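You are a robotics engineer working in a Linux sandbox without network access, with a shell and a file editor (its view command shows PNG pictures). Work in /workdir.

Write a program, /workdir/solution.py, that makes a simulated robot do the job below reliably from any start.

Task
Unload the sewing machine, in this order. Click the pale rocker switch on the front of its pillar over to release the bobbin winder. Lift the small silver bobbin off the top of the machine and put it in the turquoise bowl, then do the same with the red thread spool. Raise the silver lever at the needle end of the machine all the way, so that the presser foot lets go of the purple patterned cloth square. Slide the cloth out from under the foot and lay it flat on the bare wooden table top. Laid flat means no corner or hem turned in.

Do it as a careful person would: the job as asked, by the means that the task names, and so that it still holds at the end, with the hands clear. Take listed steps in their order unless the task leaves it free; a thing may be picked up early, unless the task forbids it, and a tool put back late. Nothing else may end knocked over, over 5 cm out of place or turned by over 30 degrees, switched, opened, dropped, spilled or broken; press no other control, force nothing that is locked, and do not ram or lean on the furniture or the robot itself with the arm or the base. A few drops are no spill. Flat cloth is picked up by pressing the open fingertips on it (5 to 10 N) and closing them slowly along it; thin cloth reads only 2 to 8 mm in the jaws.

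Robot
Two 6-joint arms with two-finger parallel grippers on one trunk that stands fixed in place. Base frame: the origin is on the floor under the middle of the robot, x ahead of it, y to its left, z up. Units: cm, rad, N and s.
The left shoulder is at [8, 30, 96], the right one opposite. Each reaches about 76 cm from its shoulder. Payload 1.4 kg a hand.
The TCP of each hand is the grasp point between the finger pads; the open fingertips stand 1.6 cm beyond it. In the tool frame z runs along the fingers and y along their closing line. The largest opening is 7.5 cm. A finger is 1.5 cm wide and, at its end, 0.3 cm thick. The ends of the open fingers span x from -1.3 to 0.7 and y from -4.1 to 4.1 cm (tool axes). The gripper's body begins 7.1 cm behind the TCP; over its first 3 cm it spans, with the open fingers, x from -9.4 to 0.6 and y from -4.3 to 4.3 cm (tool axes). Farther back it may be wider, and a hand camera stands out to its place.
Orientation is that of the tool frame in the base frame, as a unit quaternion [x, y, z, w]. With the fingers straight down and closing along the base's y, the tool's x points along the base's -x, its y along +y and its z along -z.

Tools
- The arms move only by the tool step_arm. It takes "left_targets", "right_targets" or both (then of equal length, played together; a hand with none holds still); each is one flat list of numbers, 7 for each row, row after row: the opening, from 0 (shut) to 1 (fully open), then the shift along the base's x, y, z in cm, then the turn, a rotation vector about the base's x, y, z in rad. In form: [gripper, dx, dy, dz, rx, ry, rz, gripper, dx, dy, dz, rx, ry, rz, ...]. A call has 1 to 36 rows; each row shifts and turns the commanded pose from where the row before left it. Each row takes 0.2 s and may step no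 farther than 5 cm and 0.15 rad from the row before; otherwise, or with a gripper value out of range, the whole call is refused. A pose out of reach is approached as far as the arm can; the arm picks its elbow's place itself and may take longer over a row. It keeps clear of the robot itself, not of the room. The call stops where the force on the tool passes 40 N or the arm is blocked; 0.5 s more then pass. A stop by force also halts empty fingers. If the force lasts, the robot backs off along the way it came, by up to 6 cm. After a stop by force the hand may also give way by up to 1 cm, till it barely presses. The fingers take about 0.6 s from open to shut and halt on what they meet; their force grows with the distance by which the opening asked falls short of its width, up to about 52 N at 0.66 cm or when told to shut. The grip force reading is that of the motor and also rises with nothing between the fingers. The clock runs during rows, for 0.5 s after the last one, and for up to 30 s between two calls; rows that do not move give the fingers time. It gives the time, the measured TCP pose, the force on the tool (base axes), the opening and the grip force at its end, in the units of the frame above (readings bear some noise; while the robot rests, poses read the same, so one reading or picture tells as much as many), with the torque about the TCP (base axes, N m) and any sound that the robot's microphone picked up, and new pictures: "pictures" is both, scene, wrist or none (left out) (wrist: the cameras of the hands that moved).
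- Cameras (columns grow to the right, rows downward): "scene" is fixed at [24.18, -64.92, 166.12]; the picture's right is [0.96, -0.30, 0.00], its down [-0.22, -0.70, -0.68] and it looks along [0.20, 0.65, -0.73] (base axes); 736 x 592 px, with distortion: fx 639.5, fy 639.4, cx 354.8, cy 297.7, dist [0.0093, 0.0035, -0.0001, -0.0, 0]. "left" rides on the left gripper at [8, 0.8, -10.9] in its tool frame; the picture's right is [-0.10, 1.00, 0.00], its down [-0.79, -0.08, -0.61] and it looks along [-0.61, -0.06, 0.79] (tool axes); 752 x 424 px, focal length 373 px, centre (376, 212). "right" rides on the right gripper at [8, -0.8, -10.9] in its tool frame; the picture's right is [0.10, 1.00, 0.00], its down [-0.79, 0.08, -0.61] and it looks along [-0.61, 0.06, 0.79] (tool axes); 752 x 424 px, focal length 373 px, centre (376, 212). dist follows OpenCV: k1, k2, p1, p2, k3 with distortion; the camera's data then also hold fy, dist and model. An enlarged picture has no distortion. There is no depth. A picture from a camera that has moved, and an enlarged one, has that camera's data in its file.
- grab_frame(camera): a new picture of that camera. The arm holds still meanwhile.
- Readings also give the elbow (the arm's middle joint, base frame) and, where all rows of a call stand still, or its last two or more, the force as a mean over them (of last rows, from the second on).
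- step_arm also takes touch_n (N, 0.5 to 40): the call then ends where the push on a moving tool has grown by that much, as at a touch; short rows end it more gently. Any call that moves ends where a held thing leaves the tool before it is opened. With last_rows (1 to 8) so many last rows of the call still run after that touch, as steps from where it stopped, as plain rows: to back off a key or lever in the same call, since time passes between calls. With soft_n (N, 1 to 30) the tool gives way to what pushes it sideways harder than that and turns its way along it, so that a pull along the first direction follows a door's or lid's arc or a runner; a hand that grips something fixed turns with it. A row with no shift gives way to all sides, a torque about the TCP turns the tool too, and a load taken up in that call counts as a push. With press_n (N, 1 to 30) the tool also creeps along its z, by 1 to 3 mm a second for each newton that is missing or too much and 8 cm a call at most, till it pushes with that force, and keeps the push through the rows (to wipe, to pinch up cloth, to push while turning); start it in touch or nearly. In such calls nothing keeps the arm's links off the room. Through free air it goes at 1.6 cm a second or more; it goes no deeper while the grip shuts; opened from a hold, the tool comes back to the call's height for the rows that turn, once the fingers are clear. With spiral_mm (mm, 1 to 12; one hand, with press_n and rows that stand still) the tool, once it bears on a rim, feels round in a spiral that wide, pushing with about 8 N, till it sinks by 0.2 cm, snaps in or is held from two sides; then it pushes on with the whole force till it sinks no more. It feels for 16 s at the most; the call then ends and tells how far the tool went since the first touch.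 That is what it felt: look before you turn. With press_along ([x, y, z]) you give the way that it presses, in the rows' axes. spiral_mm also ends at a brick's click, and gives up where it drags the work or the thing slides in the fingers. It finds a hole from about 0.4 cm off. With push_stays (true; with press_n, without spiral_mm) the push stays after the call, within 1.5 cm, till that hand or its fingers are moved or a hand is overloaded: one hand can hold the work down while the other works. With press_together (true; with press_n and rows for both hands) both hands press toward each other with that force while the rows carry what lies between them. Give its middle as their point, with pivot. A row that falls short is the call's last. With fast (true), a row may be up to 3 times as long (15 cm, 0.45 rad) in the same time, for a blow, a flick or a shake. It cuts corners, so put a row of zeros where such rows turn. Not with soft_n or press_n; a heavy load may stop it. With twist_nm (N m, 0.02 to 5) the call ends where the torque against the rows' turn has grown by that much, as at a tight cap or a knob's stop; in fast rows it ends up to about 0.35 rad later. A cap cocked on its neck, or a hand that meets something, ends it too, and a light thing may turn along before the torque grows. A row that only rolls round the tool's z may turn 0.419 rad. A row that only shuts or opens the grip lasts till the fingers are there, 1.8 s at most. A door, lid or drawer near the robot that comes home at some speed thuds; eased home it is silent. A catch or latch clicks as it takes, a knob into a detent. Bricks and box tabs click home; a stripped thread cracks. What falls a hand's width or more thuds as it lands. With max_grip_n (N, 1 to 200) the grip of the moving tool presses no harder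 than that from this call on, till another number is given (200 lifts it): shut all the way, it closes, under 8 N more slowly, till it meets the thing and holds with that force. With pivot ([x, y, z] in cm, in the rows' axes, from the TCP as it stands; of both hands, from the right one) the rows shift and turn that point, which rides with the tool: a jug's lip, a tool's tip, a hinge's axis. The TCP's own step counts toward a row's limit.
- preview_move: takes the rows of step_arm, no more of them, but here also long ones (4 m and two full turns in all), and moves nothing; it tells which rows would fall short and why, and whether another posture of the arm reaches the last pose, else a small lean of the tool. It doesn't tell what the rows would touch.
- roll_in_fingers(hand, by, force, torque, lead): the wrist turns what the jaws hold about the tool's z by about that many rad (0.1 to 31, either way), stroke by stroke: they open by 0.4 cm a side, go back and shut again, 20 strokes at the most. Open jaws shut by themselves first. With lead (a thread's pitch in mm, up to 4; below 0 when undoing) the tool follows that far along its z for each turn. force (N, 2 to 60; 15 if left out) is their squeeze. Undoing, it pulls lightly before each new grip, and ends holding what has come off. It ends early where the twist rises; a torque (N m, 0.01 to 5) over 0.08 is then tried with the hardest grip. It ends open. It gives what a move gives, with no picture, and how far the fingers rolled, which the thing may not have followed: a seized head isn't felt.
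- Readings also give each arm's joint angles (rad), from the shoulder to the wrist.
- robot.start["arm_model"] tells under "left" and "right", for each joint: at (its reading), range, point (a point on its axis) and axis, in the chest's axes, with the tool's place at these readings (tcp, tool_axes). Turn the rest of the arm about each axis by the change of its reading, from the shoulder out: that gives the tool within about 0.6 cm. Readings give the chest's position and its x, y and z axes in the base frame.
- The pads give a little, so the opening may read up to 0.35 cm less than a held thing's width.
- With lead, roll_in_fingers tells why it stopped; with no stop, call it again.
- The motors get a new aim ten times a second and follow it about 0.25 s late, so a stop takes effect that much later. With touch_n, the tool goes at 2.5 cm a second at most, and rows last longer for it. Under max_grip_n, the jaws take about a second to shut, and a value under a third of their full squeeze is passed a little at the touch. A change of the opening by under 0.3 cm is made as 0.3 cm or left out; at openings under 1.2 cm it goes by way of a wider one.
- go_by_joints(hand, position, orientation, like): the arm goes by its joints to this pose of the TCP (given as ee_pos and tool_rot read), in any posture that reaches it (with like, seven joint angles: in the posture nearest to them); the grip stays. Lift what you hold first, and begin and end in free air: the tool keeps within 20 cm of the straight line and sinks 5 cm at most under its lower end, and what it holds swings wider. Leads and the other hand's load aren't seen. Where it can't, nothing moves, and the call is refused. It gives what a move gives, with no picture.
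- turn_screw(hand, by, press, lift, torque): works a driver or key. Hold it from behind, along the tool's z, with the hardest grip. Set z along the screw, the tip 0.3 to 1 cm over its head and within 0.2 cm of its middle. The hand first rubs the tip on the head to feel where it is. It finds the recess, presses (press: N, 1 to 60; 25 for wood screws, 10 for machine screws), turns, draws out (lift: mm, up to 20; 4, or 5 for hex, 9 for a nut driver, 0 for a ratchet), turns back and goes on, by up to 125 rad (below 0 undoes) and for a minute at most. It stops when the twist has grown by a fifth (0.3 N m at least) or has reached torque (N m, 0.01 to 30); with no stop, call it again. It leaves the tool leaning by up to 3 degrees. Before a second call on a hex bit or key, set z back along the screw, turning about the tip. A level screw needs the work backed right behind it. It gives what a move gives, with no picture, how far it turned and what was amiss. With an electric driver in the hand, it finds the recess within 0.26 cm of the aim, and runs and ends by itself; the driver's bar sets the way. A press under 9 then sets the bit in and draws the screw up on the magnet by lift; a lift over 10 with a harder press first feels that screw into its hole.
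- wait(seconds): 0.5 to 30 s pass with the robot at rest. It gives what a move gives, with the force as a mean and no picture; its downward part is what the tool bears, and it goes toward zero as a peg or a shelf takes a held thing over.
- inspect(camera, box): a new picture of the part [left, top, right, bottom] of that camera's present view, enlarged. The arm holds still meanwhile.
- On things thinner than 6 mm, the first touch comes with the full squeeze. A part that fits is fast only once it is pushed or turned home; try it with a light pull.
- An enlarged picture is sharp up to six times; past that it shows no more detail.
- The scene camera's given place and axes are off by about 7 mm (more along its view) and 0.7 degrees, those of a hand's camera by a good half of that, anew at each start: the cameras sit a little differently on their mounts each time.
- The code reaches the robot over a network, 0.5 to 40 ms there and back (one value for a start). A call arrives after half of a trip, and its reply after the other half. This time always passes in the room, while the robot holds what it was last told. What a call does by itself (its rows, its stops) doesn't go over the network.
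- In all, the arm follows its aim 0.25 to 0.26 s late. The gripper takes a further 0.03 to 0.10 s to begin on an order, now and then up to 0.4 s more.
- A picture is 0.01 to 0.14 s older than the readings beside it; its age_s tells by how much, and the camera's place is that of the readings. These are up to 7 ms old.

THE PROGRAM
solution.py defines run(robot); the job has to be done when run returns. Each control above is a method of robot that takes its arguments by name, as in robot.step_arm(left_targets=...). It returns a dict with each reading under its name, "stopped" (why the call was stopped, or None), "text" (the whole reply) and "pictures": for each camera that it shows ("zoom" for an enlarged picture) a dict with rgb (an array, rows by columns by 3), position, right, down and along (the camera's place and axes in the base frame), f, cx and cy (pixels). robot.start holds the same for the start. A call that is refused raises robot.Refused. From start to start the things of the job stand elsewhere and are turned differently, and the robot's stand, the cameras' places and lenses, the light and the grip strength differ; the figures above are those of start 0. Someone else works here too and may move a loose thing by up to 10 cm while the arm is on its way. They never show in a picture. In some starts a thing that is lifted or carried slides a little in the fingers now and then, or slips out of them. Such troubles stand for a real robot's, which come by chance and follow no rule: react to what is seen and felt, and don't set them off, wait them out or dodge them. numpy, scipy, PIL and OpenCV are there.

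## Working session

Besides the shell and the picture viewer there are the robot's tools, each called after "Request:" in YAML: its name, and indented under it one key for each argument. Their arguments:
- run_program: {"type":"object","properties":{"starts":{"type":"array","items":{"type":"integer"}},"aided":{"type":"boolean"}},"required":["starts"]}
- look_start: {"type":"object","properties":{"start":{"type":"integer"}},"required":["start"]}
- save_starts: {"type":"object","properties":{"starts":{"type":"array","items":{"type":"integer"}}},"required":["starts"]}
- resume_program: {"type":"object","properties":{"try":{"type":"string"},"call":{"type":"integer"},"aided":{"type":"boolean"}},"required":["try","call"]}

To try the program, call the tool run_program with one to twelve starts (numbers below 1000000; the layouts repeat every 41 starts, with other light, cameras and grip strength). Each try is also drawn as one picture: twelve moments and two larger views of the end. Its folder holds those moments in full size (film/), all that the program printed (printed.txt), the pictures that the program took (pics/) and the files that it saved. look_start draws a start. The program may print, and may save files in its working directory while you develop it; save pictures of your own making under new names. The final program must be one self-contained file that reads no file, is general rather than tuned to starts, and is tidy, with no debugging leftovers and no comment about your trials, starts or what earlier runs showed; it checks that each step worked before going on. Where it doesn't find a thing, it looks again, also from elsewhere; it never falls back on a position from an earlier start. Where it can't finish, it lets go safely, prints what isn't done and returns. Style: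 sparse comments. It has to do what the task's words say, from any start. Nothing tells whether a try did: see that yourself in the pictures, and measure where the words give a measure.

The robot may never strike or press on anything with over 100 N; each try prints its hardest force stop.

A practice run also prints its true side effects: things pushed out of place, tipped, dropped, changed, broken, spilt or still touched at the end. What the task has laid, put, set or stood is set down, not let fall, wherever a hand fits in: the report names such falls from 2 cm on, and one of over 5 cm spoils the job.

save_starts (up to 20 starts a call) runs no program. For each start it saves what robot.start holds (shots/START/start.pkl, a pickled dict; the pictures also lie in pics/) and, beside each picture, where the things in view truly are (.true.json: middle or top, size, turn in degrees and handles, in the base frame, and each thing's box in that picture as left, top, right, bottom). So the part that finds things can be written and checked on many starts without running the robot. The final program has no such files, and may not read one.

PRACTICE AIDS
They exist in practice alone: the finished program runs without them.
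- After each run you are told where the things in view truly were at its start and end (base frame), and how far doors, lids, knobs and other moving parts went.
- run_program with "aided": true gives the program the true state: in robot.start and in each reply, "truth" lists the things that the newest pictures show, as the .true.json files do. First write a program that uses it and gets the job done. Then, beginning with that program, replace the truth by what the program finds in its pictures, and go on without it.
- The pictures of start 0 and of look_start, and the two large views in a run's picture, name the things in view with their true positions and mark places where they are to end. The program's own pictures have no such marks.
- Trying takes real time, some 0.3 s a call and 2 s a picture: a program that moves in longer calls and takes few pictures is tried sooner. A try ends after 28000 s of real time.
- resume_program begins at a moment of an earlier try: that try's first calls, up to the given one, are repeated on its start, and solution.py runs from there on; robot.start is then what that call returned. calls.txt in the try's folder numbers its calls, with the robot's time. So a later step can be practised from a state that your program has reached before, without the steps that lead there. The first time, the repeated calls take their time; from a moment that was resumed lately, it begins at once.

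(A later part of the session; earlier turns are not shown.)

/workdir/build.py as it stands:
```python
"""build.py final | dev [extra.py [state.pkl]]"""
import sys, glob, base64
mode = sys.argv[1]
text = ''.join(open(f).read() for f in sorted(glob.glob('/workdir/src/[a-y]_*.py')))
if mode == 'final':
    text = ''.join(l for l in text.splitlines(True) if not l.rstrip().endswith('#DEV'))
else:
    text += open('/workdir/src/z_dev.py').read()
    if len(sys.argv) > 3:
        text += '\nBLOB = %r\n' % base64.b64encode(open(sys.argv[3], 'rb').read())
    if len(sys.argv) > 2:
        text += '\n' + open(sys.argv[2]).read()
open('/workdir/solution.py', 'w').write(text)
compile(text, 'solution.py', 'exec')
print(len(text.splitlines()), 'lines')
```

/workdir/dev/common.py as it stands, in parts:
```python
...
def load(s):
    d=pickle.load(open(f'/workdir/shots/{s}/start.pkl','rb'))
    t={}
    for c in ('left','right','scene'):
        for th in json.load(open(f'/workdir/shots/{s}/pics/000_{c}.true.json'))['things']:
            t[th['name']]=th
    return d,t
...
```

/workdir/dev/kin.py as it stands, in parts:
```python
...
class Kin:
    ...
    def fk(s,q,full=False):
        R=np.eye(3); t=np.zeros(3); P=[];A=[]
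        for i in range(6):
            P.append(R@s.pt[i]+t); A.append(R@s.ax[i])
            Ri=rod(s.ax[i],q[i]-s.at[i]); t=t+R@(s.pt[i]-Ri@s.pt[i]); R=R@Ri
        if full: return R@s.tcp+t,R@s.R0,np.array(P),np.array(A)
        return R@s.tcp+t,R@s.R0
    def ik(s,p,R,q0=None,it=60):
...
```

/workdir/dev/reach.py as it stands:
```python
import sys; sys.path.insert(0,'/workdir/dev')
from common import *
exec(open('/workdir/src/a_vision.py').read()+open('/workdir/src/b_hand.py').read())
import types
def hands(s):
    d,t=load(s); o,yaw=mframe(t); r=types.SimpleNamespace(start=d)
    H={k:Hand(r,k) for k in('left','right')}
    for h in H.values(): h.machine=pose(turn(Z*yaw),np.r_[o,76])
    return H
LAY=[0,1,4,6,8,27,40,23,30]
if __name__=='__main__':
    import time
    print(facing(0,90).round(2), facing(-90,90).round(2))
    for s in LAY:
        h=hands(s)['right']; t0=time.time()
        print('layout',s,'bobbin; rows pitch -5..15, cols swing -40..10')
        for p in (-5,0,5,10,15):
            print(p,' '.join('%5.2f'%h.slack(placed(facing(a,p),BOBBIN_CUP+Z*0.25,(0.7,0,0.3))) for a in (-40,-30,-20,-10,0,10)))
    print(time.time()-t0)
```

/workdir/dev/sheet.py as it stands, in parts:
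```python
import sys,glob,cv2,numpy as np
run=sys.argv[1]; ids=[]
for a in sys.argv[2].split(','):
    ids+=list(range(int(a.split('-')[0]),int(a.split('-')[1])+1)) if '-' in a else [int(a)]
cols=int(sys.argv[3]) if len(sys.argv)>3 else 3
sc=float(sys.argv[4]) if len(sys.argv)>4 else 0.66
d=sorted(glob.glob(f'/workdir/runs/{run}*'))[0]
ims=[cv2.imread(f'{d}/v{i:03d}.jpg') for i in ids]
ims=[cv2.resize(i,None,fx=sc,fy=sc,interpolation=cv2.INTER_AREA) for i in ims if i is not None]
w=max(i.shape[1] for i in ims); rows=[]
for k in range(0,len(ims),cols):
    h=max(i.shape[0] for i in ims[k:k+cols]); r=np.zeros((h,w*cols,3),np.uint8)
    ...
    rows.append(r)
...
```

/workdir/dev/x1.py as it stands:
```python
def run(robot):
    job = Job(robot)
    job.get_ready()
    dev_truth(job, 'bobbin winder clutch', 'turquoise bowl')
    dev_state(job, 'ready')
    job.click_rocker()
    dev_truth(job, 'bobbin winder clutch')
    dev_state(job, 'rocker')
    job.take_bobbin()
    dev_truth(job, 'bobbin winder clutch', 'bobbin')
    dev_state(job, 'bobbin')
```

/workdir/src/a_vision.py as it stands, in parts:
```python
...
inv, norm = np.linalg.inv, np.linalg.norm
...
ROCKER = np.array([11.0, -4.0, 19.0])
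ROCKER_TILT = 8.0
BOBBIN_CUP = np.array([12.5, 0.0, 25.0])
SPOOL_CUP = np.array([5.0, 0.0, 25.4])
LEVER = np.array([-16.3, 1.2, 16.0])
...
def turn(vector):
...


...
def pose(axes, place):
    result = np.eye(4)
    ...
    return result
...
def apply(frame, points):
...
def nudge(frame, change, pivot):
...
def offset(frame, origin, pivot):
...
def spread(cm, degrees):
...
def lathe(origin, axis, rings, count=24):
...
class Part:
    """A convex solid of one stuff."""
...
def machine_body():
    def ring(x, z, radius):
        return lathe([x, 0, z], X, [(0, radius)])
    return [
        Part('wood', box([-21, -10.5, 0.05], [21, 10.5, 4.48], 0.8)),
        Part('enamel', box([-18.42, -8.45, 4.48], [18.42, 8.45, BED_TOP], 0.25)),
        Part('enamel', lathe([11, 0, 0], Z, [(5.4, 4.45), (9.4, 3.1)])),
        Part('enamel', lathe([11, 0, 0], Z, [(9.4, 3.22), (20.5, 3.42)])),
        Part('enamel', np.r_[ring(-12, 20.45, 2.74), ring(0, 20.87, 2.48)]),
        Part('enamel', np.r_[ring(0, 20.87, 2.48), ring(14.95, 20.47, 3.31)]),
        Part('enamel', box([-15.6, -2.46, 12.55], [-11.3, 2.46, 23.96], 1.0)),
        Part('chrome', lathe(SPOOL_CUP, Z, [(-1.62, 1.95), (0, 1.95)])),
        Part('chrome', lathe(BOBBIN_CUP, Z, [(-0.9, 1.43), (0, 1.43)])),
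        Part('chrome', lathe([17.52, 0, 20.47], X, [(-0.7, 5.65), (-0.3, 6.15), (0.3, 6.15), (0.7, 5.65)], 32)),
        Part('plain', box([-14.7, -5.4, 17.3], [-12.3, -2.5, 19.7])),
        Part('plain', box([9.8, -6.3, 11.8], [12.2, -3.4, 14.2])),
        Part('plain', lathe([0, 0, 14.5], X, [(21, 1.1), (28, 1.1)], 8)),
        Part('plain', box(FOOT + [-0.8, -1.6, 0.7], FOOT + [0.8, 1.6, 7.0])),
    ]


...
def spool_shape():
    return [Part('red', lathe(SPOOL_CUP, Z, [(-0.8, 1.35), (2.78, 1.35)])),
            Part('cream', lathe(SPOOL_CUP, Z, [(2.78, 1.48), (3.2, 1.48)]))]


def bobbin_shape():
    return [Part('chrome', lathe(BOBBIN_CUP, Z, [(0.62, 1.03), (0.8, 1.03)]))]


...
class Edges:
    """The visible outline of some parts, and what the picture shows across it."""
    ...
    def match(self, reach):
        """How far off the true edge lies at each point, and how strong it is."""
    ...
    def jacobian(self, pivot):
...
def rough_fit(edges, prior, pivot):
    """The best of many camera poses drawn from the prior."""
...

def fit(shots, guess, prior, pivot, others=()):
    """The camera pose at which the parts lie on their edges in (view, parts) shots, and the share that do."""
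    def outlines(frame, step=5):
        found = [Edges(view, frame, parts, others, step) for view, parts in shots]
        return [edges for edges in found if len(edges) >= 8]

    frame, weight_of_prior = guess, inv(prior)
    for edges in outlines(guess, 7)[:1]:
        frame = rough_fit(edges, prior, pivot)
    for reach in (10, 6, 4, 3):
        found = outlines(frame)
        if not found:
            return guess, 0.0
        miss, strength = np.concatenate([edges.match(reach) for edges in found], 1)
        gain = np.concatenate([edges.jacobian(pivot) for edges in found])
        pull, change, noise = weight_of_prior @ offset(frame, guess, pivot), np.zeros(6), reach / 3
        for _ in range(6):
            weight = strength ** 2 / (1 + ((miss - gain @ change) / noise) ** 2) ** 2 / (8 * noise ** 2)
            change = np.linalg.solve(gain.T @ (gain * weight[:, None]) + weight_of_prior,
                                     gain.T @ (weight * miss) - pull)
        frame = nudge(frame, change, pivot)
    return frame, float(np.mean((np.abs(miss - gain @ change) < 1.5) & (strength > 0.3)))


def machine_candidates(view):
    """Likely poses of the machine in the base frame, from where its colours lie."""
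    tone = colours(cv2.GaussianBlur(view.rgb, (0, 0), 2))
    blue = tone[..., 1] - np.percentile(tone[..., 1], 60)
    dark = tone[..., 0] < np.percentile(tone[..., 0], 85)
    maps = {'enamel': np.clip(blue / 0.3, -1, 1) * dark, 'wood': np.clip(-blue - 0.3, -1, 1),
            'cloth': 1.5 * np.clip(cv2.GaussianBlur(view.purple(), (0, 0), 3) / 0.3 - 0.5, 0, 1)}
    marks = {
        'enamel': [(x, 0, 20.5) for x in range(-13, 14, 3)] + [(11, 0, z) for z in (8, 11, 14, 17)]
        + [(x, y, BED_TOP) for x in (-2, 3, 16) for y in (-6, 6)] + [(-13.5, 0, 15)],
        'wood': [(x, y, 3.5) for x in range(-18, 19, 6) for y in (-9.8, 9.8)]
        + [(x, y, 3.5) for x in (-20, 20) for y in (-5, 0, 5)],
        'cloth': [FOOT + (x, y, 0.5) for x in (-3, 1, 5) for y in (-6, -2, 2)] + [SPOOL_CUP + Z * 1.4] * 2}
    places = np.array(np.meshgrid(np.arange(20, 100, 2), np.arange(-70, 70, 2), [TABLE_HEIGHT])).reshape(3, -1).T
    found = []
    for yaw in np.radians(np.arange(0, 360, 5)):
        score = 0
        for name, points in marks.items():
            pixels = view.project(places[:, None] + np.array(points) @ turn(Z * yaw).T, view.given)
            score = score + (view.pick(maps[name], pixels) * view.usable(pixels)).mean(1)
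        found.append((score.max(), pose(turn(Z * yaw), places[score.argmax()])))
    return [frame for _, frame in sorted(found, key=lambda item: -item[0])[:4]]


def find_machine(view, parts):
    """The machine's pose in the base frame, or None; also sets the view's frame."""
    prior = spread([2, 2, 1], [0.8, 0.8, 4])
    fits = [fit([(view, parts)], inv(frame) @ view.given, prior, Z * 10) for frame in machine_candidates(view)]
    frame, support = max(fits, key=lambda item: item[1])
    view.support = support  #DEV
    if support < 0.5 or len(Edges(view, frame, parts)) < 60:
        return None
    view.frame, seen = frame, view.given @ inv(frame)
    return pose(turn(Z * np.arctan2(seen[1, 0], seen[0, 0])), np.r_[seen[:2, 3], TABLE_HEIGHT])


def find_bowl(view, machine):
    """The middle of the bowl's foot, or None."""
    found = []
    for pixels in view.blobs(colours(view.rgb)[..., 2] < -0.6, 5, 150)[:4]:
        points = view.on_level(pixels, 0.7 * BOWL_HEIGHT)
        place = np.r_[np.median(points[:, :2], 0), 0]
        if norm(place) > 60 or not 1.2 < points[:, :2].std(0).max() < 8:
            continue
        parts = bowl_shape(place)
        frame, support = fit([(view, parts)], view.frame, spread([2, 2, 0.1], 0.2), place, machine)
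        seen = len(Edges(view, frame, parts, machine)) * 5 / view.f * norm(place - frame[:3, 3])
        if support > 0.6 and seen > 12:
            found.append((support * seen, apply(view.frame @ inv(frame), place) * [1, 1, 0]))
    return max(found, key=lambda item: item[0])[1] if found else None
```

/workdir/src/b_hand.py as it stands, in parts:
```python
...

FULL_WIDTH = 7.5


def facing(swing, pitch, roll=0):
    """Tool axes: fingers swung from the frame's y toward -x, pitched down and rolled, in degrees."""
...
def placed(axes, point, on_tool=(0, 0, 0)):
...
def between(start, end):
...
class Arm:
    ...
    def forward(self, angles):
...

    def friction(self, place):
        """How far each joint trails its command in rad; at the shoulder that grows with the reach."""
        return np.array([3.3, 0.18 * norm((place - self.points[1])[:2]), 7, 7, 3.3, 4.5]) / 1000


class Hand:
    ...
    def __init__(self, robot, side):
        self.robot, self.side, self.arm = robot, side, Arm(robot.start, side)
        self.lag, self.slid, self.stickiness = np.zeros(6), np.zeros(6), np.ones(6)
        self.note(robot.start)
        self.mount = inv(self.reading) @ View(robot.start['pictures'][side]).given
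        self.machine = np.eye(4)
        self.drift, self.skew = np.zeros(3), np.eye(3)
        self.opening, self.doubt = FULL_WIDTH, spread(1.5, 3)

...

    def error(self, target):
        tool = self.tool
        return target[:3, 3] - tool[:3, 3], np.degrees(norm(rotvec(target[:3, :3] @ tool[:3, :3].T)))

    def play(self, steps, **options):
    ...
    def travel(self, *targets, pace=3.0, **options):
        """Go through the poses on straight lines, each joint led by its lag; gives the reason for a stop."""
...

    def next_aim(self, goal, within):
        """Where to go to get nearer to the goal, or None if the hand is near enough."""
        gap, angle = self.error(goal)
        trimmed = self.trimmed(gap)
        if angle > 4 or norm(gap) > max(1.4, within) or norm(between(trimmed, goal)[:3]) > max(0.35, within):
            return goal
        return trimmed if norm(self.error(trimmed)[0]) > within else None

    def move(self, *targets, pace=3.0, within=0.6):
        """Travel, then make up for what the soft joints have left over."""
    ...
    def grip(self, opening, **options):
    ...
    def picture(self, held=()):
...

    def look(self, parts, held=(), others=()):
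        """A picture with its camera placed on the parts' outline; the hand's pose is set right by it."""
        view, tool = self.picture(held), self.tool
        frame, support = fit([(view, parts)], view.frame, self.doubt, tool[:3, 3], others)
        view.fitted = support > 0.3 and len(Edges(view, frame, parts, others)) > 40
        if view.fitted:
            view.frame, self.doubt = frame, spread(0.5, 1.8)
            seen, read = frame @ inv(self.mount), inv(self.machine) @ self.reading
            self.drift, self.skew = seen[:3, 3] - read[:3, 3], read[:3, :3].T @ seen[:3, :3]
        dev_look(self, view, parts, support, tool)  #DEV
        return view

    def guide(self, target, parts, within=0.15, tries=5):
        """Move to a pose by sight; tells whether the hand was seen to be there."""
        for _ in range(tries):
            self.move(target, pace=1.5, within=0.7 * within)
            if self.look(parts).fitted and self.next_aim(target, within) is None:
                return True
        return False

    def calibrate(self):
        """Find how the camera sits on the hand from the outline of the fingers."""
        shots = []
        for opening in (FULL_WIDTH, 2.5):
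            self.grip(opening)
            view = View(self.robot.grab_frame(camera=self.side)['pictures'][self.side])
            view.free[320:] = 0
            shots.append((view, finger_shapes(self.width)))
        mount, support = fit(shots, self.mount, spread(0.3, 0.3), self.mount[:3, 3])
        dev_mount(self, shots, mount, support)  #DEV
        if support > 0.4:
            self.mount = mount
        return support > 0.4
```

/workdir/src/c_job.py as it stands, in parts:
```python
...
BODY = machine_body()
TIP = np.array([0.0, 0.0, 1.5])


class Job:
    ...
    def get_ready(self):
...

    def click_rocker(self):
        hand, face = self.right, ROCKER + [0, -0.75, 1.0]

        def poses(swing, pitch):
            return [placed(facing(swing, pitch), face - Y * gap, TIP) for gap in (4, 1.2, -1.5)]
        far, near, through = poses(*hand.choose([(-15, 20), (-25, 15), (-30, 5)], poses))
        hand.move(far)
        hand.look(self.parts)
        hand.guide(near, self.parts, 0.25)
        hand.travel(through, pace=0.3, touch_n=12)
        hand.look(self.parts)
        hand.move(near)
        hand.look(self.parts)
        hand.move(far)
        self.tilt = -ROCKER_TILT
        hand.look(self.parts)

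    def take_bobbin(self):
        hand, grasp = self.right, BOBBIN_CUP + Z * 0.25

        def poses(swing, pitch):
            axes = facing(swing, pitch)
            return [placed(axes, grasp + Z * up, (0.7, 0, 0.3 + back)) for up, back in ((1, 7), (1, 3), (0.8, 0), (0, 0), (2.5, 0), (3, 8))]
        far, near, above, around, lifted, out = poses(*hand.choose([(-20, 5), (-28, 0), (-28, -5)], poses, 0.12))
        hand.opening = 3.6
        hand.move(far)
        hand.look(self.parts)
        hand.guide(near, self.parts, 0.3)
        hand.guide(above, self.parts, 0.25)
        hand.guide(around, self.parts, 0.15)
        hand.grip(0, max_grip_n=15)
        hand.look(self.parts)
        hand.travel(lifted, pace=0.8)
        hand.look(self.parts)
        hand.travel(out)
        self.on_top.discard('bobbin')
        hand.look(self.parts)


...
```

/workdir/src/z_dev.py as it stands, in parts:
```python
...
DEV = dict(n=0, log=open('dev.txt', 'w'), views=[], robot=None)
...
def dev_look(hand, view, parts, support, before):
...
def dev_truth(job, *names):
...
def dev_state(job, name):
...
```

```bash
cd /workdir; python3 - <<'EOF'
p='src/a_vision.py'; s=open(p).read()
s=s.replace("""        Part('enamel', lathe([11, 0, 0], Z, [(9.4, 3.22), (20.5, 3.42)])),
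        Part('enamel', np.r_[ring(-12, 20.45, 2.74), ring(0, 20.87, 2.48)]),
        Part('enamel', np.r_[ring(0, 20.87, 2.48), ring(14.95, 20.47, 3.31)]),""","""        Part('enamel', lathe([11, 0, 0], Z, [(9.4, 3.24), (20.5, 3.45)])),
        Part('enamel', np.r_[ring(-12, 20.48, 2.7), ring(0, 20.91, 2.47)]),
        Part('enamel', np.r_[ring(0, 20.91, 2.47), ring(15.0, 20.52, 3.28)]),""")
s=s.replace("lathe(SPOOL_CUP, Z, [(-1.62, 1.95), (0, 1.95)])","lathe(SPOOL_CUP, Z, [(-1.6, 1.97), (0, 1.97)])").replace("SPOOL_CUP = np.array([5.0, 0.0, 25.4])","SPOOL_CUP = np.array([5.0, 0.0, 25.37])")
s=s.replace("Part('chrome', lathe([17.52, 0, 20.47], X, [(-0.7, 5.65), (-0.3, 6.15), (0.3, 6.15), (0.7, 5.65)], 32))","Part('plain', lathe([17.5, 0, 20.45], X, [(-0.75, 5.7), (-0.35, 6.2), (0.35, 6.2), (0.75, 5.7)], 32))")
s=s.replace("[(2.78, 1.48), (3.2, 1.48)]","[(2.8, 1.48), (3.16, 1.48)]").replace("[(-0.8, 1.35), (2.78, 1.35)]","[(-0.8, 1.35), (2.8, 1.35)]")
s=s.replace("[(0.62, 1.03), (0.8, 1.03)]","[(0.63, 1.01), (0.8, 1.01)]")
a=s.index("def fit(shots"); b=s.index("def machine_candidates")
s=s[:a]+'''def fit(shots, guess, prior, pivot, others=()):
    """The camera pose that lays the parts of (view, parts) shots on their edges, the share on them, and its spread."""
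    def outlines(frame, step=5):
        found = [Edges(view, frame, parts, others, step) for view, parts in shots]
        return [edges for edges in found if len(edges) >= 8]

    frame, weight_of_prior = guess, inv(prior)
    for edges in outlines(guess, 7)[:1]:
        frame = rough_fit(edges, prior, pivot)
    for reach in (10, 6, 4, 3):
        found = outlines(frame)
        if not found:
            return guess, 0.0, prior
        miss, strength = np.concatenate([edges.match(reach) for edges in found], 1)
        gain = np.concatenate([edges.jacobian(pivot) for edges in found])
        pull, change, noise = weight_of_prior @ offset(frame, guess, pivot), np.zeros(6), reach / 3
        for _ in range(6):
            weight = strength ** 2 / (1 + ((miss - gain @ change) / noise) ** 2) ** 2 / (8 * noise ** 2)
            doubt = inv(gain.T @ (gain * weight[:, None]) + weight_of_prior)
            change = doubt @ (gain.T @ (weight * miss) - pull)
        frame = nudge(frame, change, pivot)
    return frame, float(np.mean((np.abs(miss - gain @ change) < 1.5) & (strength > 0.3))), doubt


'''+s[b:]
s=s.replace("frame, support = max(fits,","frame, support, _ = max(fits,").replace("frame, support = fit([(view, parts)], view.frame, spread([2, 2, 0.1]","frame, support, _ = fit([(view, parts)], view.frame, spread([2, 2, 0.1]")
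open(p,'w').write(s)
p='src/b_hand.py'; s=open(p).read()
a=s.index("    def look("); b=s.index("    def guide(")
s=s[:a]+'''    def look(self, parts, held=(), others=()):
        """A picture with its camera placed on the parts' outline; the hand's pose is set right by it."""
        view, tool = self.picture(held), self.tool
        moved = norm(between(self.looked, self.reading) * [1, 1, 1, 20, 20, 20])
        prior = self.doubt + spread(0.15 + 0.015 * moved, 0.3 + 0.04 * moved)
        frame, support, doubt = fit([(view, parts)], view.frame, prior, tool[:3, 3], others)
        if support < 0.5:
            wider = fit([(view, parts)], view.frame, prior + spread(0.8, 2), tool[:3, 3], others)
            frame, support, doubt = wider if wider[1] > support + 0.1 else (frame, support, doubt)
        view.fitted = support > 0.35 and len(Edges(view, frame, parts, others)) > 40
        if view.fitted:
            view.frame, self.doubt, self.looked = frame, doubt, self.reading
            seen, read = frame @ inv(self.mount), inv(self.machine) @ self.reading
            self.drift, self.skew = seen[:3, 3] - read[:3, 3], read[:3, :3].T @ seen[:3, :3]
        dev_look(self, view, parts, support, tool)  #DEV
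        return view

'''+s[b:]
s=s.replace("self.opening, self.doubt = FULL_WIDTH, spread(1.5, 3)","self.opening, self.doubt, self.looked = FULL_WIDTH, spread(1.2, 2), self.reading")
s=s.replace("mount, support = fit(shots","mount, support, _ = fit(shots")
open(p,'w').write(s)
EOF
cat > dev/x2.py <<'EOF'
def run(robot):
    job = Job(robot)
    h = job.right
    job.get_ready()
    axes = facing(-15, 5)
    h.opening = 6
    h.move(pose(axes, [3, -8, 26])); h.look(job.parts)
    h.guide(placed(axes, SPOOL_CUP - Z * 0.9, (0.7, 0, 0)), job.parts, 0.3)
    h.grip(0)
    log = []; z = np.zeros(6)
    base = h.reading; tot = np.zeros(6)
    for k in range(6):
        d = np.eye(6)[k] * [0.4, 1.0, 1.0, 0.06, 0.06, 0.06][k]
        for s in [1] * 2 + [-1] * 4 + [1] * 2:
            st = h.play([d * s, z, z, z]); tot = tot + d * s
            log.append(dict(tot=tot, pose=h.reading, q=h.angles, F=h.reply['right_mean force'], M=h.reply['right_moment'], st=st))
    pickle.dump(dict(log=log, base=base, start={k: v for k, v in robot.start.items() if k not in ('pictures', 'truth')}), open('id.pkl', 'wb'))
EOF
python3 build.py dev dev/x2.py
```

```text
850 lines
```

Request:
run_program:
  starts: [0]

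```text
start 0: the program ran to its end; ended at 85 s after 65 calls; force stops 0; side effects: sewer is still touched; picture: runs/014_start0/film.png
truly, at the start (base frame, cm): bobbin winder clutch middle [69.9, -15.0, 95.0], turned to 16.0 degrees (shut 0.0, open 16.0); bobbin middle [73.9, -13.1, 101.2], turned -135.0 degrees; turquoise bowl middle [60.3, -26.8, 78.5], turned -53.0 degrees; red thread spool middle [68.6, -7.8, 102.4], turned -135.0 degrees; presser foot lever middle [53.4, 9.1, 90.3], turned to 50.0 degrees (shut 0.0, open 50.0); unsewn pot holder middle [55.2, 3.2, 81.8], its own corners [[45.9, 3.6, 81.9], [54.7, -5.6, 81.8], [64.3, 2.8, 81.8], [55.5, 12.0, 81.8]], 100% lying open; mending table top [40.3, 21.9, 76.0], turned -45.0 degrees; iron heat dial middle [44.9, 35.7, 83.9], turned to 0.0 degrees (shut 0.0, open 270.0); iron middle [43.8, 36.8, 83.6], turned -45.0 degrees; presser foot middle [56.3, 5.4, 83.7], slid to 1.2 (shut 0.0, open 1.2); thread tension knob middle [52.8, 2.6, 94.5], turned to 0.0 degrees (shut 0.0, open 240.0); iron cord middle [32.4, 59.9, 80.9]; blue thread spool middle [70.7, -35.4, 78.2], turned -135.0 degrees; stitch length knob middle [69.4, -15.4, 89.0], turned to 0.0 degrees (shut 0.0, open 180.0); sewing machine middle [65.1, -4.2, 88.7], turned -45.0 degrees; iron plug middle [34.5, 67.0, 99.0], turned -45.0 degrees
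truly, at the end (base frame, cm): bobbin winder clutch middle [69.9, -15.0, 95.0], turned to 16.0 degrees (shut 0.0, open 16.0); bobbin middle [73.9, -13.1, 101.2], turned -135.0 degrees; turquoise bowl middle [60.3, -26.8, 78.5], turned -53.0 degrees; red thread spool middle [68.6, -7.8, 102.4], turned -135.0 degrees; presser foot lever middle [53.4, 9.1, 90.3], turned to 50.0 degrees (shut 0.0, open 50.0); unsewn pot holder middle [55.2, 3.2, 81.8], its own corners [[45.9, 3.6, 81.9], [54.8, -5.6, 81.8], [64.3, 2.8, 81.8], [55.5, 12.0, 81.8]], 100% lying open; mending table top [40.3, 21.9, 76.0], turned -45.0 degrees; sewing machine flywheel middle [77.4, -16.6, 96.5], turned to 0.0 degrees (shut 0.0, open 360.0); stitch length knob middle [69.4, -15.4, 89.0], turned to 0.0 degrees (shut 0.0, open 180.0); sewing machine middle [65.1, -4.2, 88.7], turned -45.0 degrees; thread tension knob middle [52.8, 2.6, 94.5], turned to 0.0 degrees (shut 0.0, open 240.0); sewing machine crank middle [82.0, -21.2, 91.2], turned to 0.0 degrees (shut 0.0, open 360.0); presser foot middle [56.3, 5.4, 83.7], slid to 1.2 (shut 0.0, open 1.2); iron heat dial middle [44.9, 35.7, 83.9], turned to 0.0 degrees (shut 0.0, open 270.0); iron middle [43.8, 36.8, 83.6], turned -45.0 degrees; blue thread spool middle [70.7, -35.4, 78.2], turned -135.0 degrees
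truly, parts that move: bobbin winder clutch turns from 0 (shut) to 16 (open) degrees: 16 at the start, 16 to 16 on the way, 16 at the end; presser foot lever turns from 0 (shut) to 50 (open) degrees: 50 at the start, 50 to 50 on the way, 50 at the end; iron heat dial turns from 0 (shut) to 270 (open) degrees: 0 at the start, 0 to 0 on the way, 0 at the end; presser foot slides from 0 (shut) to 12 (open) mm: 12 at the start, 12 to 12 on the way, 12 at the end; thread tension knob turns from 0 (shut) to 240 (open) degrees: 0 at the start, 0 to 0 on the way, 0 at the end; stitch length knob turns from 0 (shut) to 180 (open) degrees: 0 at the start, 0 to 0 on the way, 0 at the end; sewing machine flywheel turns from 0 (shut) to 360 (open) degrees: -0 at the start, -0 to -0 on the way, 0 at the end; sewing machine crank turns from 0 (shut) to 360 (open) degrees: -0 at the start, -0 to -0 on the way, 0 at the end
```

```bash
cd /workdir/dev; cat > id5.py <<'EOF'
from id1 import *
D=pickle.load(open('/workdir/runs/014_start0/id.pkl','rb')); K=Kin(D['start'],'right'); B=D['base']; L=[];T=[];FM=[];Js=[]
for r in D['log']:
    qc,e=K.ik(B[:3,3]+r['tot'][:3],turn(r['tot'][3:])@B[:3,:3],r['q'],200); q=r['q']
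    p,R,P,A=K.fk(q,True); Jm=np.r_[np.cross(A,p-P).T/100,A.T]; L.append(qc-q); T.append(Jm.T@np.r_[r['F'],r['M']]); FM.append(np.r_[r['F'],r['M']]); Js.append(Jm)
    if len(L)%4==2: print(r['tot'],'got',between(B,r['pose'])*[1,1,1,57,57,57],'F',np.array(r['F']),np.array(r['M']),'lag',(1e3*L[-1]).round(),r['st'] or '')
L=np.array(L);T=np.array(T)
for i in range(6):
    a=np.polyfit(T[:,i],L[:,i],1); b=np.polyfit(L[:,i],T[:,i],1); print(i,'K %.1f / %.1f'%(-1/a[0],-b[0]),'corr %.2f'%np.corrcoef(T[:,i],L[:,i])[0,1],'tau range',np.percentile(T[:,i],[3,97]))
EOF
python3 id5.py; grep -a -E "look|mount" ../runs/014_start0/dev.txt
```

```text
[0.8 0.  0.  0.  0.  0. ] got [ 0.11 -0.07 -0.06 -0.47  1.38  0.13] F [-19.99  -4.97   0.58] [-0.11 -0.48 -0.68] lag [ -2.  27. -26. -27.   0.   2.] 
[-0.8  0.   0.   0.   0.   0. ] got [-0.08  0.09  0.02  1.17 -1.   -0.64] F [13.66  4.35 -0.03] [0.16 0.2  0.05] lag [  0. -28.  25.  31.  -9. -17.] 
[0. 2. 0. 0. 0. 0.] got [ 0.    0.36 -0.09 -0.1   0.99 -1.06] F [-18.96  -8.75   1.5 ] [-0.1  -0.36 -0.47] lag [ 25.  21. -26. -12.   7.  -2.] 
[ 0. -2.  0.  0.  0.  0.] got [ 0.08 -0.25 -0.01  0.67 -0.22 -1.03] F [11.28 10.22  0.07] [-0.14  0.33 -1.06] lag [-37. -18.  21.   9. -53. -18.] 
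[0. 0. 2. 0. 0. 0.] got [ 0.09 -0.09  0.06 -0.52  1.62 -0.79] F [-3.95  0.08 -2.71] [-0.02 -0.46 -0.65] lag [ -2. -23. -11.   5. -16.  -1.] 
[ 0.  0. -2.  0.  0.  0.] got [ 0.13 -0.08 -0.12  1.33 -0.79 -1.24] F [-4.43 -0.56  4.93] [-0.1   0.31 -0.71] lag [ -2.  24.  12. -10. -22. -22.] 
[0.   0.   0.   0.12 0.   0.  ] got [ 0.15 -0.08 -0.06  3.24 -1.58 -1.19] F [-4.02  1.75  2.38] [-0.86 -0.24 -0.97] lag [-11.   5.   1. -17. -38.  69.] 
[ 0.    0.    0.   -0.12  0.    0.  ] got [-0.02  0.24 -0.01 -2.23  2.31 -0.81] F [-2.31 -0.7   0.15] [ 0.7  0.3 -0.3] lag [  3.  -6.   2.  12.   2. -93.] 
[0.   0.   0.   0.   0.12 0.  ] got [ 0.08 -0.05 -0.04 -2.06  5.48 -0.88] F [-9.32 -0.49  0.09] [-0.45 -0.47 -0.65] lag [ -9.   4. -10.   8. -30.  38.] 
[ 0.    0.    0.    0.   -0.12  0.  ] got [ 0.18 -0.03 -0.01  2.53 -4.46 -1.62] F [6.99 3.46 2.01] [ 0.36  0.64 -0.22] lag [ -1.  -3.  16. -26. -26. -58.] 
[0.   0.   0.   0.   0.   0.12] got [ 0.08 -0.09 -0.04  0.53  0.74  3.86] F [-13.23  -0.14   0.08] [-0.02 -0.39 -1.32] lag [-11.  10. -16.   3. -61. -21.] 
[ 0.    0.    0.    0.    0.   -0.12] got [ 0.06  0.16 -0.06  0.41 -0.02 -5.59] F [ 0.92 -0.26  1.17] [-0.12 -0.1  -0.2 ] lag [ 5. -8.  8.  4. 27. -4.] 
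0 K 97.0 / 85.6 corr -0.94 tau range [-0.95  1.77]
1 K 85.8 / 62.3 corr -0.85 tau range [-2.11  0.82]
2 K 92.9 / 84.2 corr -0.95 tau range [-1.68  1.95]
3 K -97.7 / -4.4 corr 0.21 tau range [-0.62  0.81]
4 K 34.0 / 2.5 corr -0.27 tau range [-0.18  0.6 ]
5 K 10.6 / 9.5 corr -0.94 tau range [-0.3   0.55]
  mount v3 q 0.63 [-0.33  0.42 -0.3 ] [-0.16 -0.07 -0.03]
  look v4 q 0.82 moved [0.08 1.   0.98] drift [0.08 1.   0.98] skew [ 1.48 -1.53 -1.65] at [  5.03 -16.11  24.02]
  look v5 q 0.74 moved [-0.32 -0.18  0.1 ] drift [-0.23  0.82  1.09] skew [ 1.69 -1.63 -1.93] at [ 2.65 -7.94 26.06]
  look v6 q 0.63 moved [ 0.28 -0.11 -0.14] drift [0.05 0.7  0.94] skew [ 1.07 -1.89 -2.4 ] at [ 5.32  0.01 24.92]
  look v7 q 0.60 moved [-0.2   0.1  -0.02] drift [-0.15  0.81  0.92] skew [ 1.08 -1.88 -2.43] at [ 4.98  0.12 25.  ]
```

```bash
cd /workdir; python3 - <<'EOF'
p='src/b_hand.py'; s=open(p).read()
s=s.replace('''    def friction(self, place):''','''    def give(self, angles, force):
        """How far each joint yields in rad when the fingertips push with that force."""
        tool, points, axes = self.forward(angles)
        return np.cross(axes, apply(tool, TIP) - points) @ force / 100 / STIFFNESS

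    def friction(self, place):''')
s=s.replace("FULL_WIDTH = 7.5\n","FULL_WIDTH = 7.5\nTIP = np.array([0.0, 0.0, 1.5])\nSTIFFNESS = np.array([80, 80, 80, 10, 10, 10])\n")
s=s.replace('''    def next_aim(''','''    def lean(self, force, rows=4):
        """Push with that force where the fingertips bear, leading the soft joints so that they don't skid."""
        give = self.arm.give(self.angles, self.machine[:3, :3] @ force)
        aims = [self.arm.forward(self.angles + self.give + part * (give - self.give))[0] for part in np.linspace(0, 1, rows + 1)]
        self.give = give
        return self.play([between(a, b) for a, b in zip(aims, aims[1:])] + [np.zeros(6)] * 2)

    def next_aim(''')
s=s.replace("self.lag, self.slid, self.stickiness = np.zeros(6), np.zeros(6), np.ones(6)","self.lag, self.slid, self.give, self.stickiness = np.zeros(6), np.zeros(6), np.zeros(6), np.ones(6)")
s=s.replace('''    def error(self, target):''','''    def bearing(self, point):
        """The swing at which the fingers point straight away from the shoulder."""
        away = point - apply(inv(self.machine), self.arm.points[0])
        return np.degrees(np.arctan2(-away[0], away[1]))

    def error(self, target):''')
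open(p,'w').write(s)
p='src/c_job.py'; s=open(p).read()
s=s.replace("TIP = np.array([0.0, 0.0, 1.5])\n","")
a=s.index("    def click_rocker("); b=s.index("    def take_bobbin(")
s=s[:a]+'''    def click_rocker(self):
        hand, face = self.right, ROCKER + [0, -0.8, 1.1]
        axes = facing(0.5 * hand.bearing(face), 0)
        far, near, through = (placed(axes, face - axes[:, 2] * gap, TIP) for gap in (4, 0.8, -0.4))
        hand.move(far)
        hand.look(self.parts)
        hand.guide(near, self.parts, 0.2)
        hand.travel(through, pace=0.4)
        hand.look(self.parts)
        for force in (6, 12, 18, 24):
            hand.lean(axes[:, 2] * force)
            hand.look(self.parts)
            dev_truth(self, 'bobbin winder clutch')  #DEV
        hand.lean(np.zeros(3))
        hand.move(near)
        self.tilt = -ROCKER_TILT
        hand.look(self.parts)
        hand.move(far)
        hand.look(self.parts)

'''+s[b:]
s=s.replace("BOBBIN_CUP + Z * 0.25","BOBBIN_CUP + Z * 0.15")
open(p,'w').write(s)
EOF
python3 build.py dev dev/x1.py
```

```text
865 lines
```

Request:
run_program:
  starts: [0]
  aided: true

```text
start 0: the program ran to its end; ended at 55 s after 60 calls; force stops 0; side effects: bobbin is still touched; picture: runs/015_start0/film.png
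truly, at the start (base frame, cm): bobbin winder clutch middle [69.9, -15.0, 95.0], turned to 16.0 degrees (shut 0.0, open 16.0); bobbin middle [73.9, -13.1, 101.2], turned -135.0 degrees; turquoise bowl middle [60.3, -26.8, 78.5], turned -53.0 degrees; red thread spool middle [68.6, -7.8, 102.4], turned -135.0 degrees; presser foot lever middle [53.4, 9.1, 90.3], turned to 50.0 degrees (shut 0.0, open 50.0); unsewn pot holder middle [55.2, 3.2, 81.8], its own corners [[45.9, 3.6, 81.9], [54.7, -5.6, 81.8], [64.3, 2.8, 81.8], [55.5, 12.0, 81.8]], 100% lying open; mending table top [40.3, 21.9, 76.0], turned -45.0 degrees; iron heat dial middle [44.9, 35.7, 83.9], turned to 0.0 degrees (shut 0.0, open 270.0); iron middle [43.8, 36.8, 83.6], turned -45.0 degrees; presser foot middle [56.3, 5.4, 83.7], slid to 1.2 (shut 0.0, open 1.2); thread tension knob middle [52.8, 2.6, 94.5], turned to 0.0 degrees (shut 0.0, open 240.0); iron cord middle [32.4, 59.9, 80.9]; blue thread spool middle [70.7, -35.4, 78.2], turned -135.0 degrees; stitch length knob middle [69.4, -15.4, 89.0], turned to 0.0 degrees (shut 0.0, open 180.0); sewing machine middle [65.1, -4.2, 88.7], turned -45.0 degrees; iron plug middle [34.5, 67.0, 99.0], turned -45.0 degrees
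truly, at the end (base frame, cm): bobbin winder clutch middle [69.9, -15.0, 95.1], turned to 0.0 degrees (shut 0.0, open 16.0); bobbin middle [66.7, -16.8, 106.7], turned -129.0 degrees; turquoise bowl middle [60.3, -26.8, 78.5], turned -53.0 degrees; red thread spool middle [68.6, -7.8, 102.4], turned -135.0 degrees; presser foot lever middle [53.4, 9.1, 90.3], turned to 50.0 degrees (shut 0.0, open 50.0); unsewn pot holder middle [55.2, 3.2, 81.8], its own corners [[45.9, 3.6, 81.9], [54.8, -5.6, 81.8], [64.3, 2.8, 81.8], [55.5, 12.0, 81.8]], 100% lying open; mending table top [40.3, 21.9, 76.0], turned -45.0 degrees; sewing machine flywheel middle [77.4, -16.6, 96.5], turned to 0.0 degrees (shut 0.0, open 360.0); stitch length knob middle [69.4, -15.4, 89.0], turned to 0.0 degrees (shut 0.0, open 180.0); sewing machine crank middle [82.0, -21.2, 91.2], turned to 0.0 degrees (shut 0.0, open 360.0); thread tension knob middle [52.8, 2.6, 94.5], turned to 0.0 degrees (shut 0.0, open 240.0); sewing machine middle [65.1, -4.2, 88.7], turned -45.0 degrees; iron heat dial middle [44.9, 35.7, 83.9], turned to 0.0 degrees (shut 0.0, open 270.0); iron middle [43.8, 36.8, 83.6], turned -45.0 degrees; presser foot middle [56.3, 5.4, 83.7], slid to 1.2 (shut 0.0, open 1.2); blue thread spool middle [70.7, -35.4, 78.2], turned -135.0 degrees
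truly, parts that move: bobbin winder clutch turns from 0 (shut) to 16 (open) degrees: 16 at the start, -0 to 16 on the way, 0 at the end; presser foot lever turns from 0 (shut) to 50 (open) degrees: 50 at the start, 50 to 50 on the way, 50 at the end; iron heat dial turns from 0 (shut) to 270 (open) degrees: 0 at the start, 0 to 0 on the way, 0 at the end; presser foot slides from 0 (shut) to 12 (open) mm: 12 at the start, 12 to 12 on the way, 12 at the end; thread tension knob turns from 0 (shut) to 240 (open) degrees: 0 at the start, 0 to 0 on the way, 0 at the end; stitch length knob turns from 0 (shut) to 180 (open) degrees: 0 at the start, 0 to 0 on the way, 0 at the end; sewing machine flywheel turns from 0 (shut) to 360 (open) degrees: -0 at the start, -0 to -0 on the way, 0 at the end; sewing machine crank turns from 0 (shut) to 360 (open) degrees: -0 at the start, -0 to -0 on the way, 0 at the end
```

```bash
cd /workdir; grep -av "  err " runs/015_start0/dev.txt | cut -c1-260 | tail -n +12; python3 dev/sheet.py 015 7,8,15,17,18,24 3
```

```text
t16.6 r 8 d [ 7.52  0.67 -3.88] 34  -> [ 9.67 -9.82 20.19] pitch -0 w 0.0 g 35.9 F [-3.15 -2.79  2.  ] 
  look v6 q 0.60 moved [-0.52 -0.39 -0.16] drift [-0.42  0.62  0.8 ] skew [ 0.35 -2.36 -2.47] at [  9.15 -10.21  20.03]
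t18.3 r 5 d [ 3.3   1.77 -0.24] 2  -> [10.4  -6.74 20.37] pitch -1 w 0.0 g 35.7 F [-3.14 -3.92  0.7 ] 
t19.4 r 3 d [-0.13 -0.49 -0.3 ] 1  -> [10.56 -6.99 20.02] pitch -0 w 0.0 g 36.1 F [-2.57 -4.06  1.4 ] 
t20.5 r 3 d [-0.04  0.04  0.28] 1  -> [10.5  -7.   20.02] pitch -0 w 0.0 g 36.1 F [-2.87 -2.51  2.2 ] 
  look v7 q 0.61 moved [ 0.08  0.06 -0.01] drift [-0.35  0.69  0.79] skew [ 0.16 -2.5  -2.45] at [10.58 -6.94 20.01]
t22.2 r 5 d [ 1.04  0.95 -0.38] 2  -> [10.95 -5.97 20.05] pitch 0 w 0.0 g 36.2 F [-3.32 -6.54  2.2 ]  heard: click
   TEXT ['heard: click'] ['stopped', 'text', 'time', 'chest position', 'chest axes', 'heard', 'truth', 'pictures']
  look v8 q 0.50 moved [ 0.29 -0.1   0.08] drift [-0.06  0.59  0.87] skew [ 0.23 -2.51 -2.42] at [11.23 -6.06 20.13]
t24.0 r 6 d [0.21 0.92 1.31] 3  -> [11.19 -6.01 20.16] pitch 0 w 0.0 g 36.0 F [ -4.53 -13.34   1.  ] 
  look v9 q 0.59 moved [ 0.07 -0.04  0.06] drift [0.01 0.55 0.93] skew [ 0.28 -2.41 -2.38] at [11.26 -6.05 20.22]
  TRUTH bobbin winder clutch [11.03 -4.24 19.1 ] {'now': -0.0} 
t25.9 r 6 d [0.14 0.91 1.32] 3  -> [11.24 -5.97 20.25] pitch 0 w 0.0 g 36.2 F [ -3.67 -14.46   1.5 ] 
  look v11 q 0.59 moved [ 0.02 -0.05 -0.01] drift [0.03 0.51 0.91] skew [ 0.31 -2.35 -2.36] at [11.26 -6.01 20.23]
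  TRUTH bobbin winder clutch [11.03 -4.24 19.1 ] {'now': -0.0} 
t27.8 r 6 d [0.08 0.92 1.33] 3  -> [11.21 -5.97 20.26] pitch 0 w 0.0 g 36.1 F [ -6.63 -21.78   1.1 ] 
  look v13 q 0.59 moved [ 0.05 -0.04 -0.03] drift [0.08 0.47 0.88] skew [ 0.34 -2.28 -2.32] at [11.26 -6.   20.23]
  TRUTH bobbin winder clutch [11.03 -4.24 19.1 ] {'now': -0.0} 
t29.7 r 6 d [0.01 0.9  1.3 ] 3  -> [11.25 -5.93 20.27] pitch 0 w 0.0 g 36.2 F [ -8.84 -26.61   0.5 ] 
  look v15 q 0.57 moved [ 0.02 -0.04 -0.03] drift [0.1  0.42 0.86] skew [ 0.37 -2.24 -2.31] at [11.27 -5.97 20.25]
  TRUTH bobbin winder clutch [11.03 -4.24 19.1 ] {'now': -0.0} 
t31.6 r 6 d [-0.42 -3.66 -5.26] 11  -> [11.42 -6.22 20.1 ] pitch 0 w 0.0 g 35.6 F [-5.77 -9.61  2.2 ] 
t32.7 r 3 d [-0.87  0.02  0.01] 5  -> [10.93 -6.34 20.17] pitch 0 w 0.0 g 36.0 F [-1.27 -0.58  1.4 ] 
  look v17 q 0.57 moved [-0.21  0.11 -0.04] drift [-0.11  0.54  0.81] skew [ 0.36 -2.24 -2.32] at [10.72 -6.23 20.12]
t34.1 r 4 d [-3.57 -1.95  0.71] 4  -> [  9.04 -10.02  19.31] pitch 1 w 0.0 g 36.6 F [ 1.87  3.34 -1.4 ] 
t35.2 r 3 d [ 0.36 -0.37  0.57] 2  -> [  9.6  -10.06  20.23] pitch -1 w 0.0 g 36.0 F [1.32 2.49 0.3 ] 
  look v18 q 0.56 moved [-0.27  0.08 -0.09] drift [-0.38  0.62  0.72] skew [ 0.04 -2.38 -2.26] at [ 9.33 -9.99 20.14]
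  TRUTH bobbin winder clutch [11.03 -4.24 19.1 ] {'now': 0.0} 
=== STATE rocker time 35.2 2.8
t36.9 r 5 d [2.64 2.12 8.11] 8  -> [ 9.94 -6.79 27.41] pitch 5 w 3.6 g 0.1 F [-0.27 -0.85 -2.1 ] 
  look v20 q 0.69 moved [0.33 0.04 0.2 ] drift [-0.05  0.66  0.93] skew [ 0.26 -2.47 -2.33] at [10.26 -6.75 27.62]
t38.5 r 5 d [ 3.59  1.93 -2.12] 2  -> [11.41 -3.   27.15] pitch 5 w 3.6 g 0.1 F [-2.76 -6.39 -1.4 ] 
  look v21 q 0.63 moved [ 0.08 -0.04  0.01] drift [0.02 0.61 0.93] skew [ 0.2  -2.45 -2.37] at [11.49 -3.05 27.15]
t40.2 r 5 d [ 2.65  1.36 -0.57] 0  -> [12.38 -0.27 26.78] pitch 5 w 3.6 g 0.1 F [-5.02 -6.7  -0.7 ] 
  look v22 q 0.56 moved [0.02 0.02 0.04] drift [0.04 0.64 0.98] skew [ 0.41 -2.35 -2.41] at [12.4  -0.24 26.83]
t41.4 r 3 d [-0.43 -0.13 -1.  ] 2  -> [12.36 -0.48 26.06] pitch 7 w 3.6 g 0.0 F [0.56 0.15 1.3 ] 
t42.5 r 3 d [0.08 0.07 0.48] 1  -> [12.28 -0.32 26.14] pitch 7 w 3.6 g 0.0 F [1.75 1.79 1.6 ] 
t43.6 r 3 d [-0.14 -0.01 -0.4 ] 1  -> [12.22 -0.37 25.88] pitch 7 w 3.6 g 0.0 F [1.61 1.93 1.4 ] 
t44.7 r 3 d [ 0.15 -0.02  0.29] 1  -> [12.34 -0.39 25.75] pitch 7 w 3.6 g 0.0 F [ 1.27  0.3  -0.2 ] 
t45.8 r 3 d [ 0.05  0.01 -0.04] 1  -> [12.35 -0.36 25.77] pitch 7 w 3.6 g 0.2 F [2.03 1.51 1.9 ] 
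t46.9 r 3 d [ 0.29 -0.34 -0.95] 4  -> [12.38 -0.07 25.58] pitch 5 w 3.6 g 0.0 F [-0.62 -1.49  1.6 ] 
  look v23 q 0.76 moved [-0.3   0.13  0.01] drift [-0.26  0.77  0.99] skew [ 0.62 -2.29 -2.25] at [12.08  0.06 25.59]
t48.1 r 3 d [ 0.42 -0.46  1.59] 2  -> [12.6  -0.07 26.02] pitch 4 w 3.6 g 0.1 F [-4.46 -6.13 -1.2 ] 
t49.2 r 3 d [-0.2   0.05 -0.15] 1  -> [12.53 -0.12 25.89] pitch 5 w 3.6 g 0.2 F [-3.64 -3.43 -0.9 ] 
  look v24 q 0.71 moved [-0.03 -0.01 -0.02] drift [-0.29  0.76  0.97] skew [ 0.59 -2.27 -2.25] at [12.5  -0.13 25.87]
t51.5 r 3 d [0. 0. 0.] 0 {'max_grip_n': 15} -> [12.42 -0.11 25.94] pitch 5 w 2.02 g 10.9 F [-3.72 -2.94  0.2 ] 
  look v25 q 0.65 moved [ 0.02  0.   -0.05] drift [-0.27  0.76  0.92] skew [ 0.53 -2.27 -2.22] at [12.43 -0.11 25.89]
t53.3 r 6 d [-0.2  -0.06  3.46] 1  -> [12.42 -0.26 26.32] pitch 7 w 2.02 g 10.8 F [ 1.53  2.   -4.2 ] 
  look v26 q 0.58 moved [ 0.01  0.06 -0.1 ] drift [-0.27  0.82  0.82] skew [ 0.57 -2.3  -2.14] at [12.43 -0.2  26.22]
t54.9 r 5 d [-7.42 -3.38  2.88] 2  -> [ 9.96 -7.86 31.18] pitch 4 w 2.0 g 10.3 F [2.99 5.19 0.5 ] 
  look v27 q 0.85 moved [-0.06 -0.02  0.07] drift [-0.32  0.8   0.89] skew [ 0.5  -2.33 -2.09] at [ 9.91 -7.88 31.25]
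  TRUTH bobbin winder clutch [11.03 -4.24 19.1 ] {'now': 0.0} 
  TRUTH bobbin [10.04 -7.78 30.7 ] {'tilt': 21} 
=== STATE bobbin time 54.9 2.8
```

View /workdir/view/a.png

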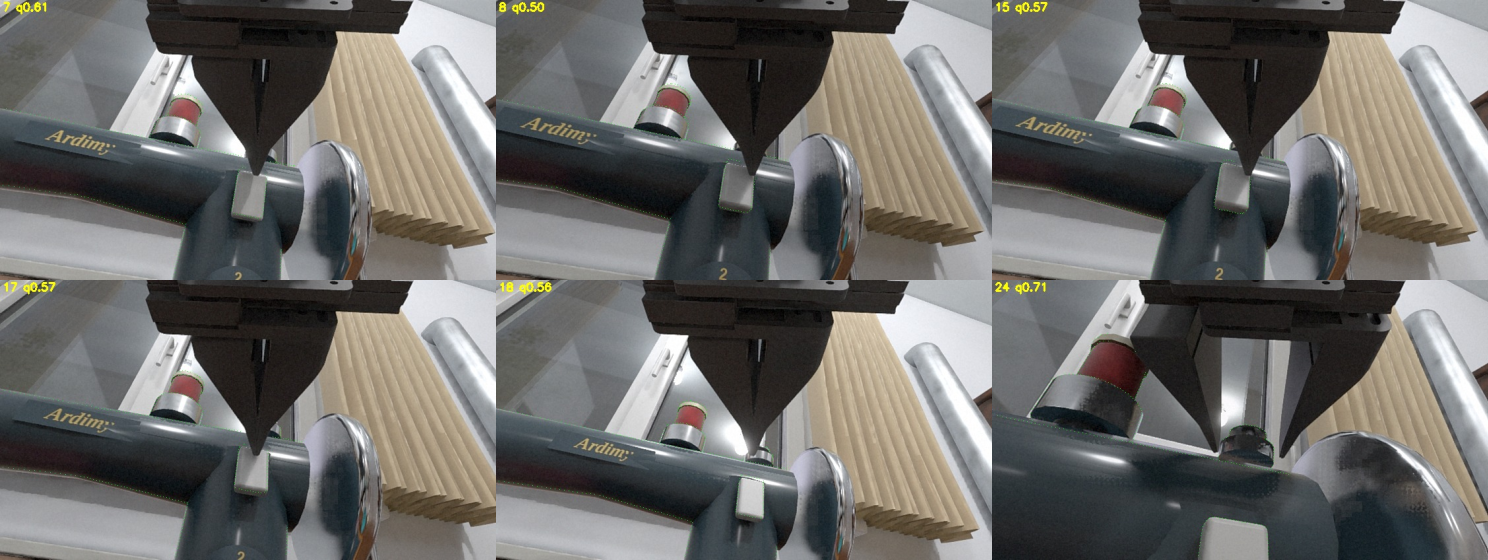

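```bash
cd /workdir; grep -a -A1 -E "^t(53.3|54.9|51.5)" runs/015_start0/dev.txt | cut -c1-200; tail -12 runs/015_start0/calls.txt
python3 - <<'EOF'
p='/workdir/src/c_job.py'; s=open(p).read()
a=s.index("        hand.travel(through, pace=0.4)"); b=s.index("    def take_bobbin(")
s=s[:a]+'''        hand.travel(through, pace=0.4)
        for force in (5, 10, 16, 22, 28):
            if 'click' in str(hand.reply.get('heard')):
                break
            hand.lean(axes[:, 2] * force)
        hand.lean(np.zeros(3))
        hand.move(far)
        self.tilt = -ROCKER_TILT
        hand.look(self.parts)

'''+s[b:]
a=s.index("        hand.travel(lifted, pace=0.8)"); b=s.index("        hand.travel(out)")
s=s[:a]+'''        dev_state(self, 'gripped')  #DEV
        for force in (1, 2, 3, 4, 5, 6, 8, 10):
            hand.lean(Z * force)
            dev_truth(self, 'bobbin')  #DEV
            if hand.tool[2, 3] > around[2, 3] + 1.2:
                break
        hand.lag, hand.give = hand.lag * 0, hand.give * 0
        hand.look(self.parts)
'''+s[b:]
open(p,'w').write(s)
EOF
python3 build.py dev dev/x1.py
```

```text
t51.5 r 3 d [0. 0. 0.] 0 {'max_grip_n': 15} -> [12.42 -0.11 25.94] pitch 5 w 2.02 g 10.9 F [-3.72 -2.94  0.2 ] 
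  look v25 q 0.65 moved [ 0.02  0.   -0.05] drift [-0.27  0.76  0.92] skew [ 0.53 -2.27 -2.22] at [12.43 -0.11 25.89]
t53.3 r 6 d [-0.2  -0.06  3.46] 1  -> [12.42 -0.26 26.32] pitch 7 w 2.02 g 10.8 F [ 1.53  2.   -4.2 ] 
      err [-0.    0.04  2.05] dq [ -0.1 -16.6 -25.8  14.1  -3.   -3.4] lag [ -3. -15.  -8.   7.  -3.  -4.] [1.21 1.53 1.13]
--
t54.9 r 5 d [-7.42 -3.38  2.88] 2  -> [ 9.96 -7.86 31.18] pitch 4 w 2.0 g 10.3 F [2.99 5.19 0.5 ] 
      err [-0.27  0.15 -1.61] dq [  6.8  14.6  21.5 -13.    7.9   1.9] lag [ 3. -2.  8. -7.  3. -3.] [1.21 1.52 1.22]
49 46.9 s step_arm
50 46.9 s grab_frame
51 48.1 s step_arm
52 49.2 s step_arm
53 49.2 s grab_frame
54 51.5 s step_arm
55 51.5 s grab_frame
56 53.3 s step_arm
57 53.3 s grab_frame
58 54.9 s step_arm
59 54.9 s grab_frame
60 55.0 s grab_frame
868 lines
```

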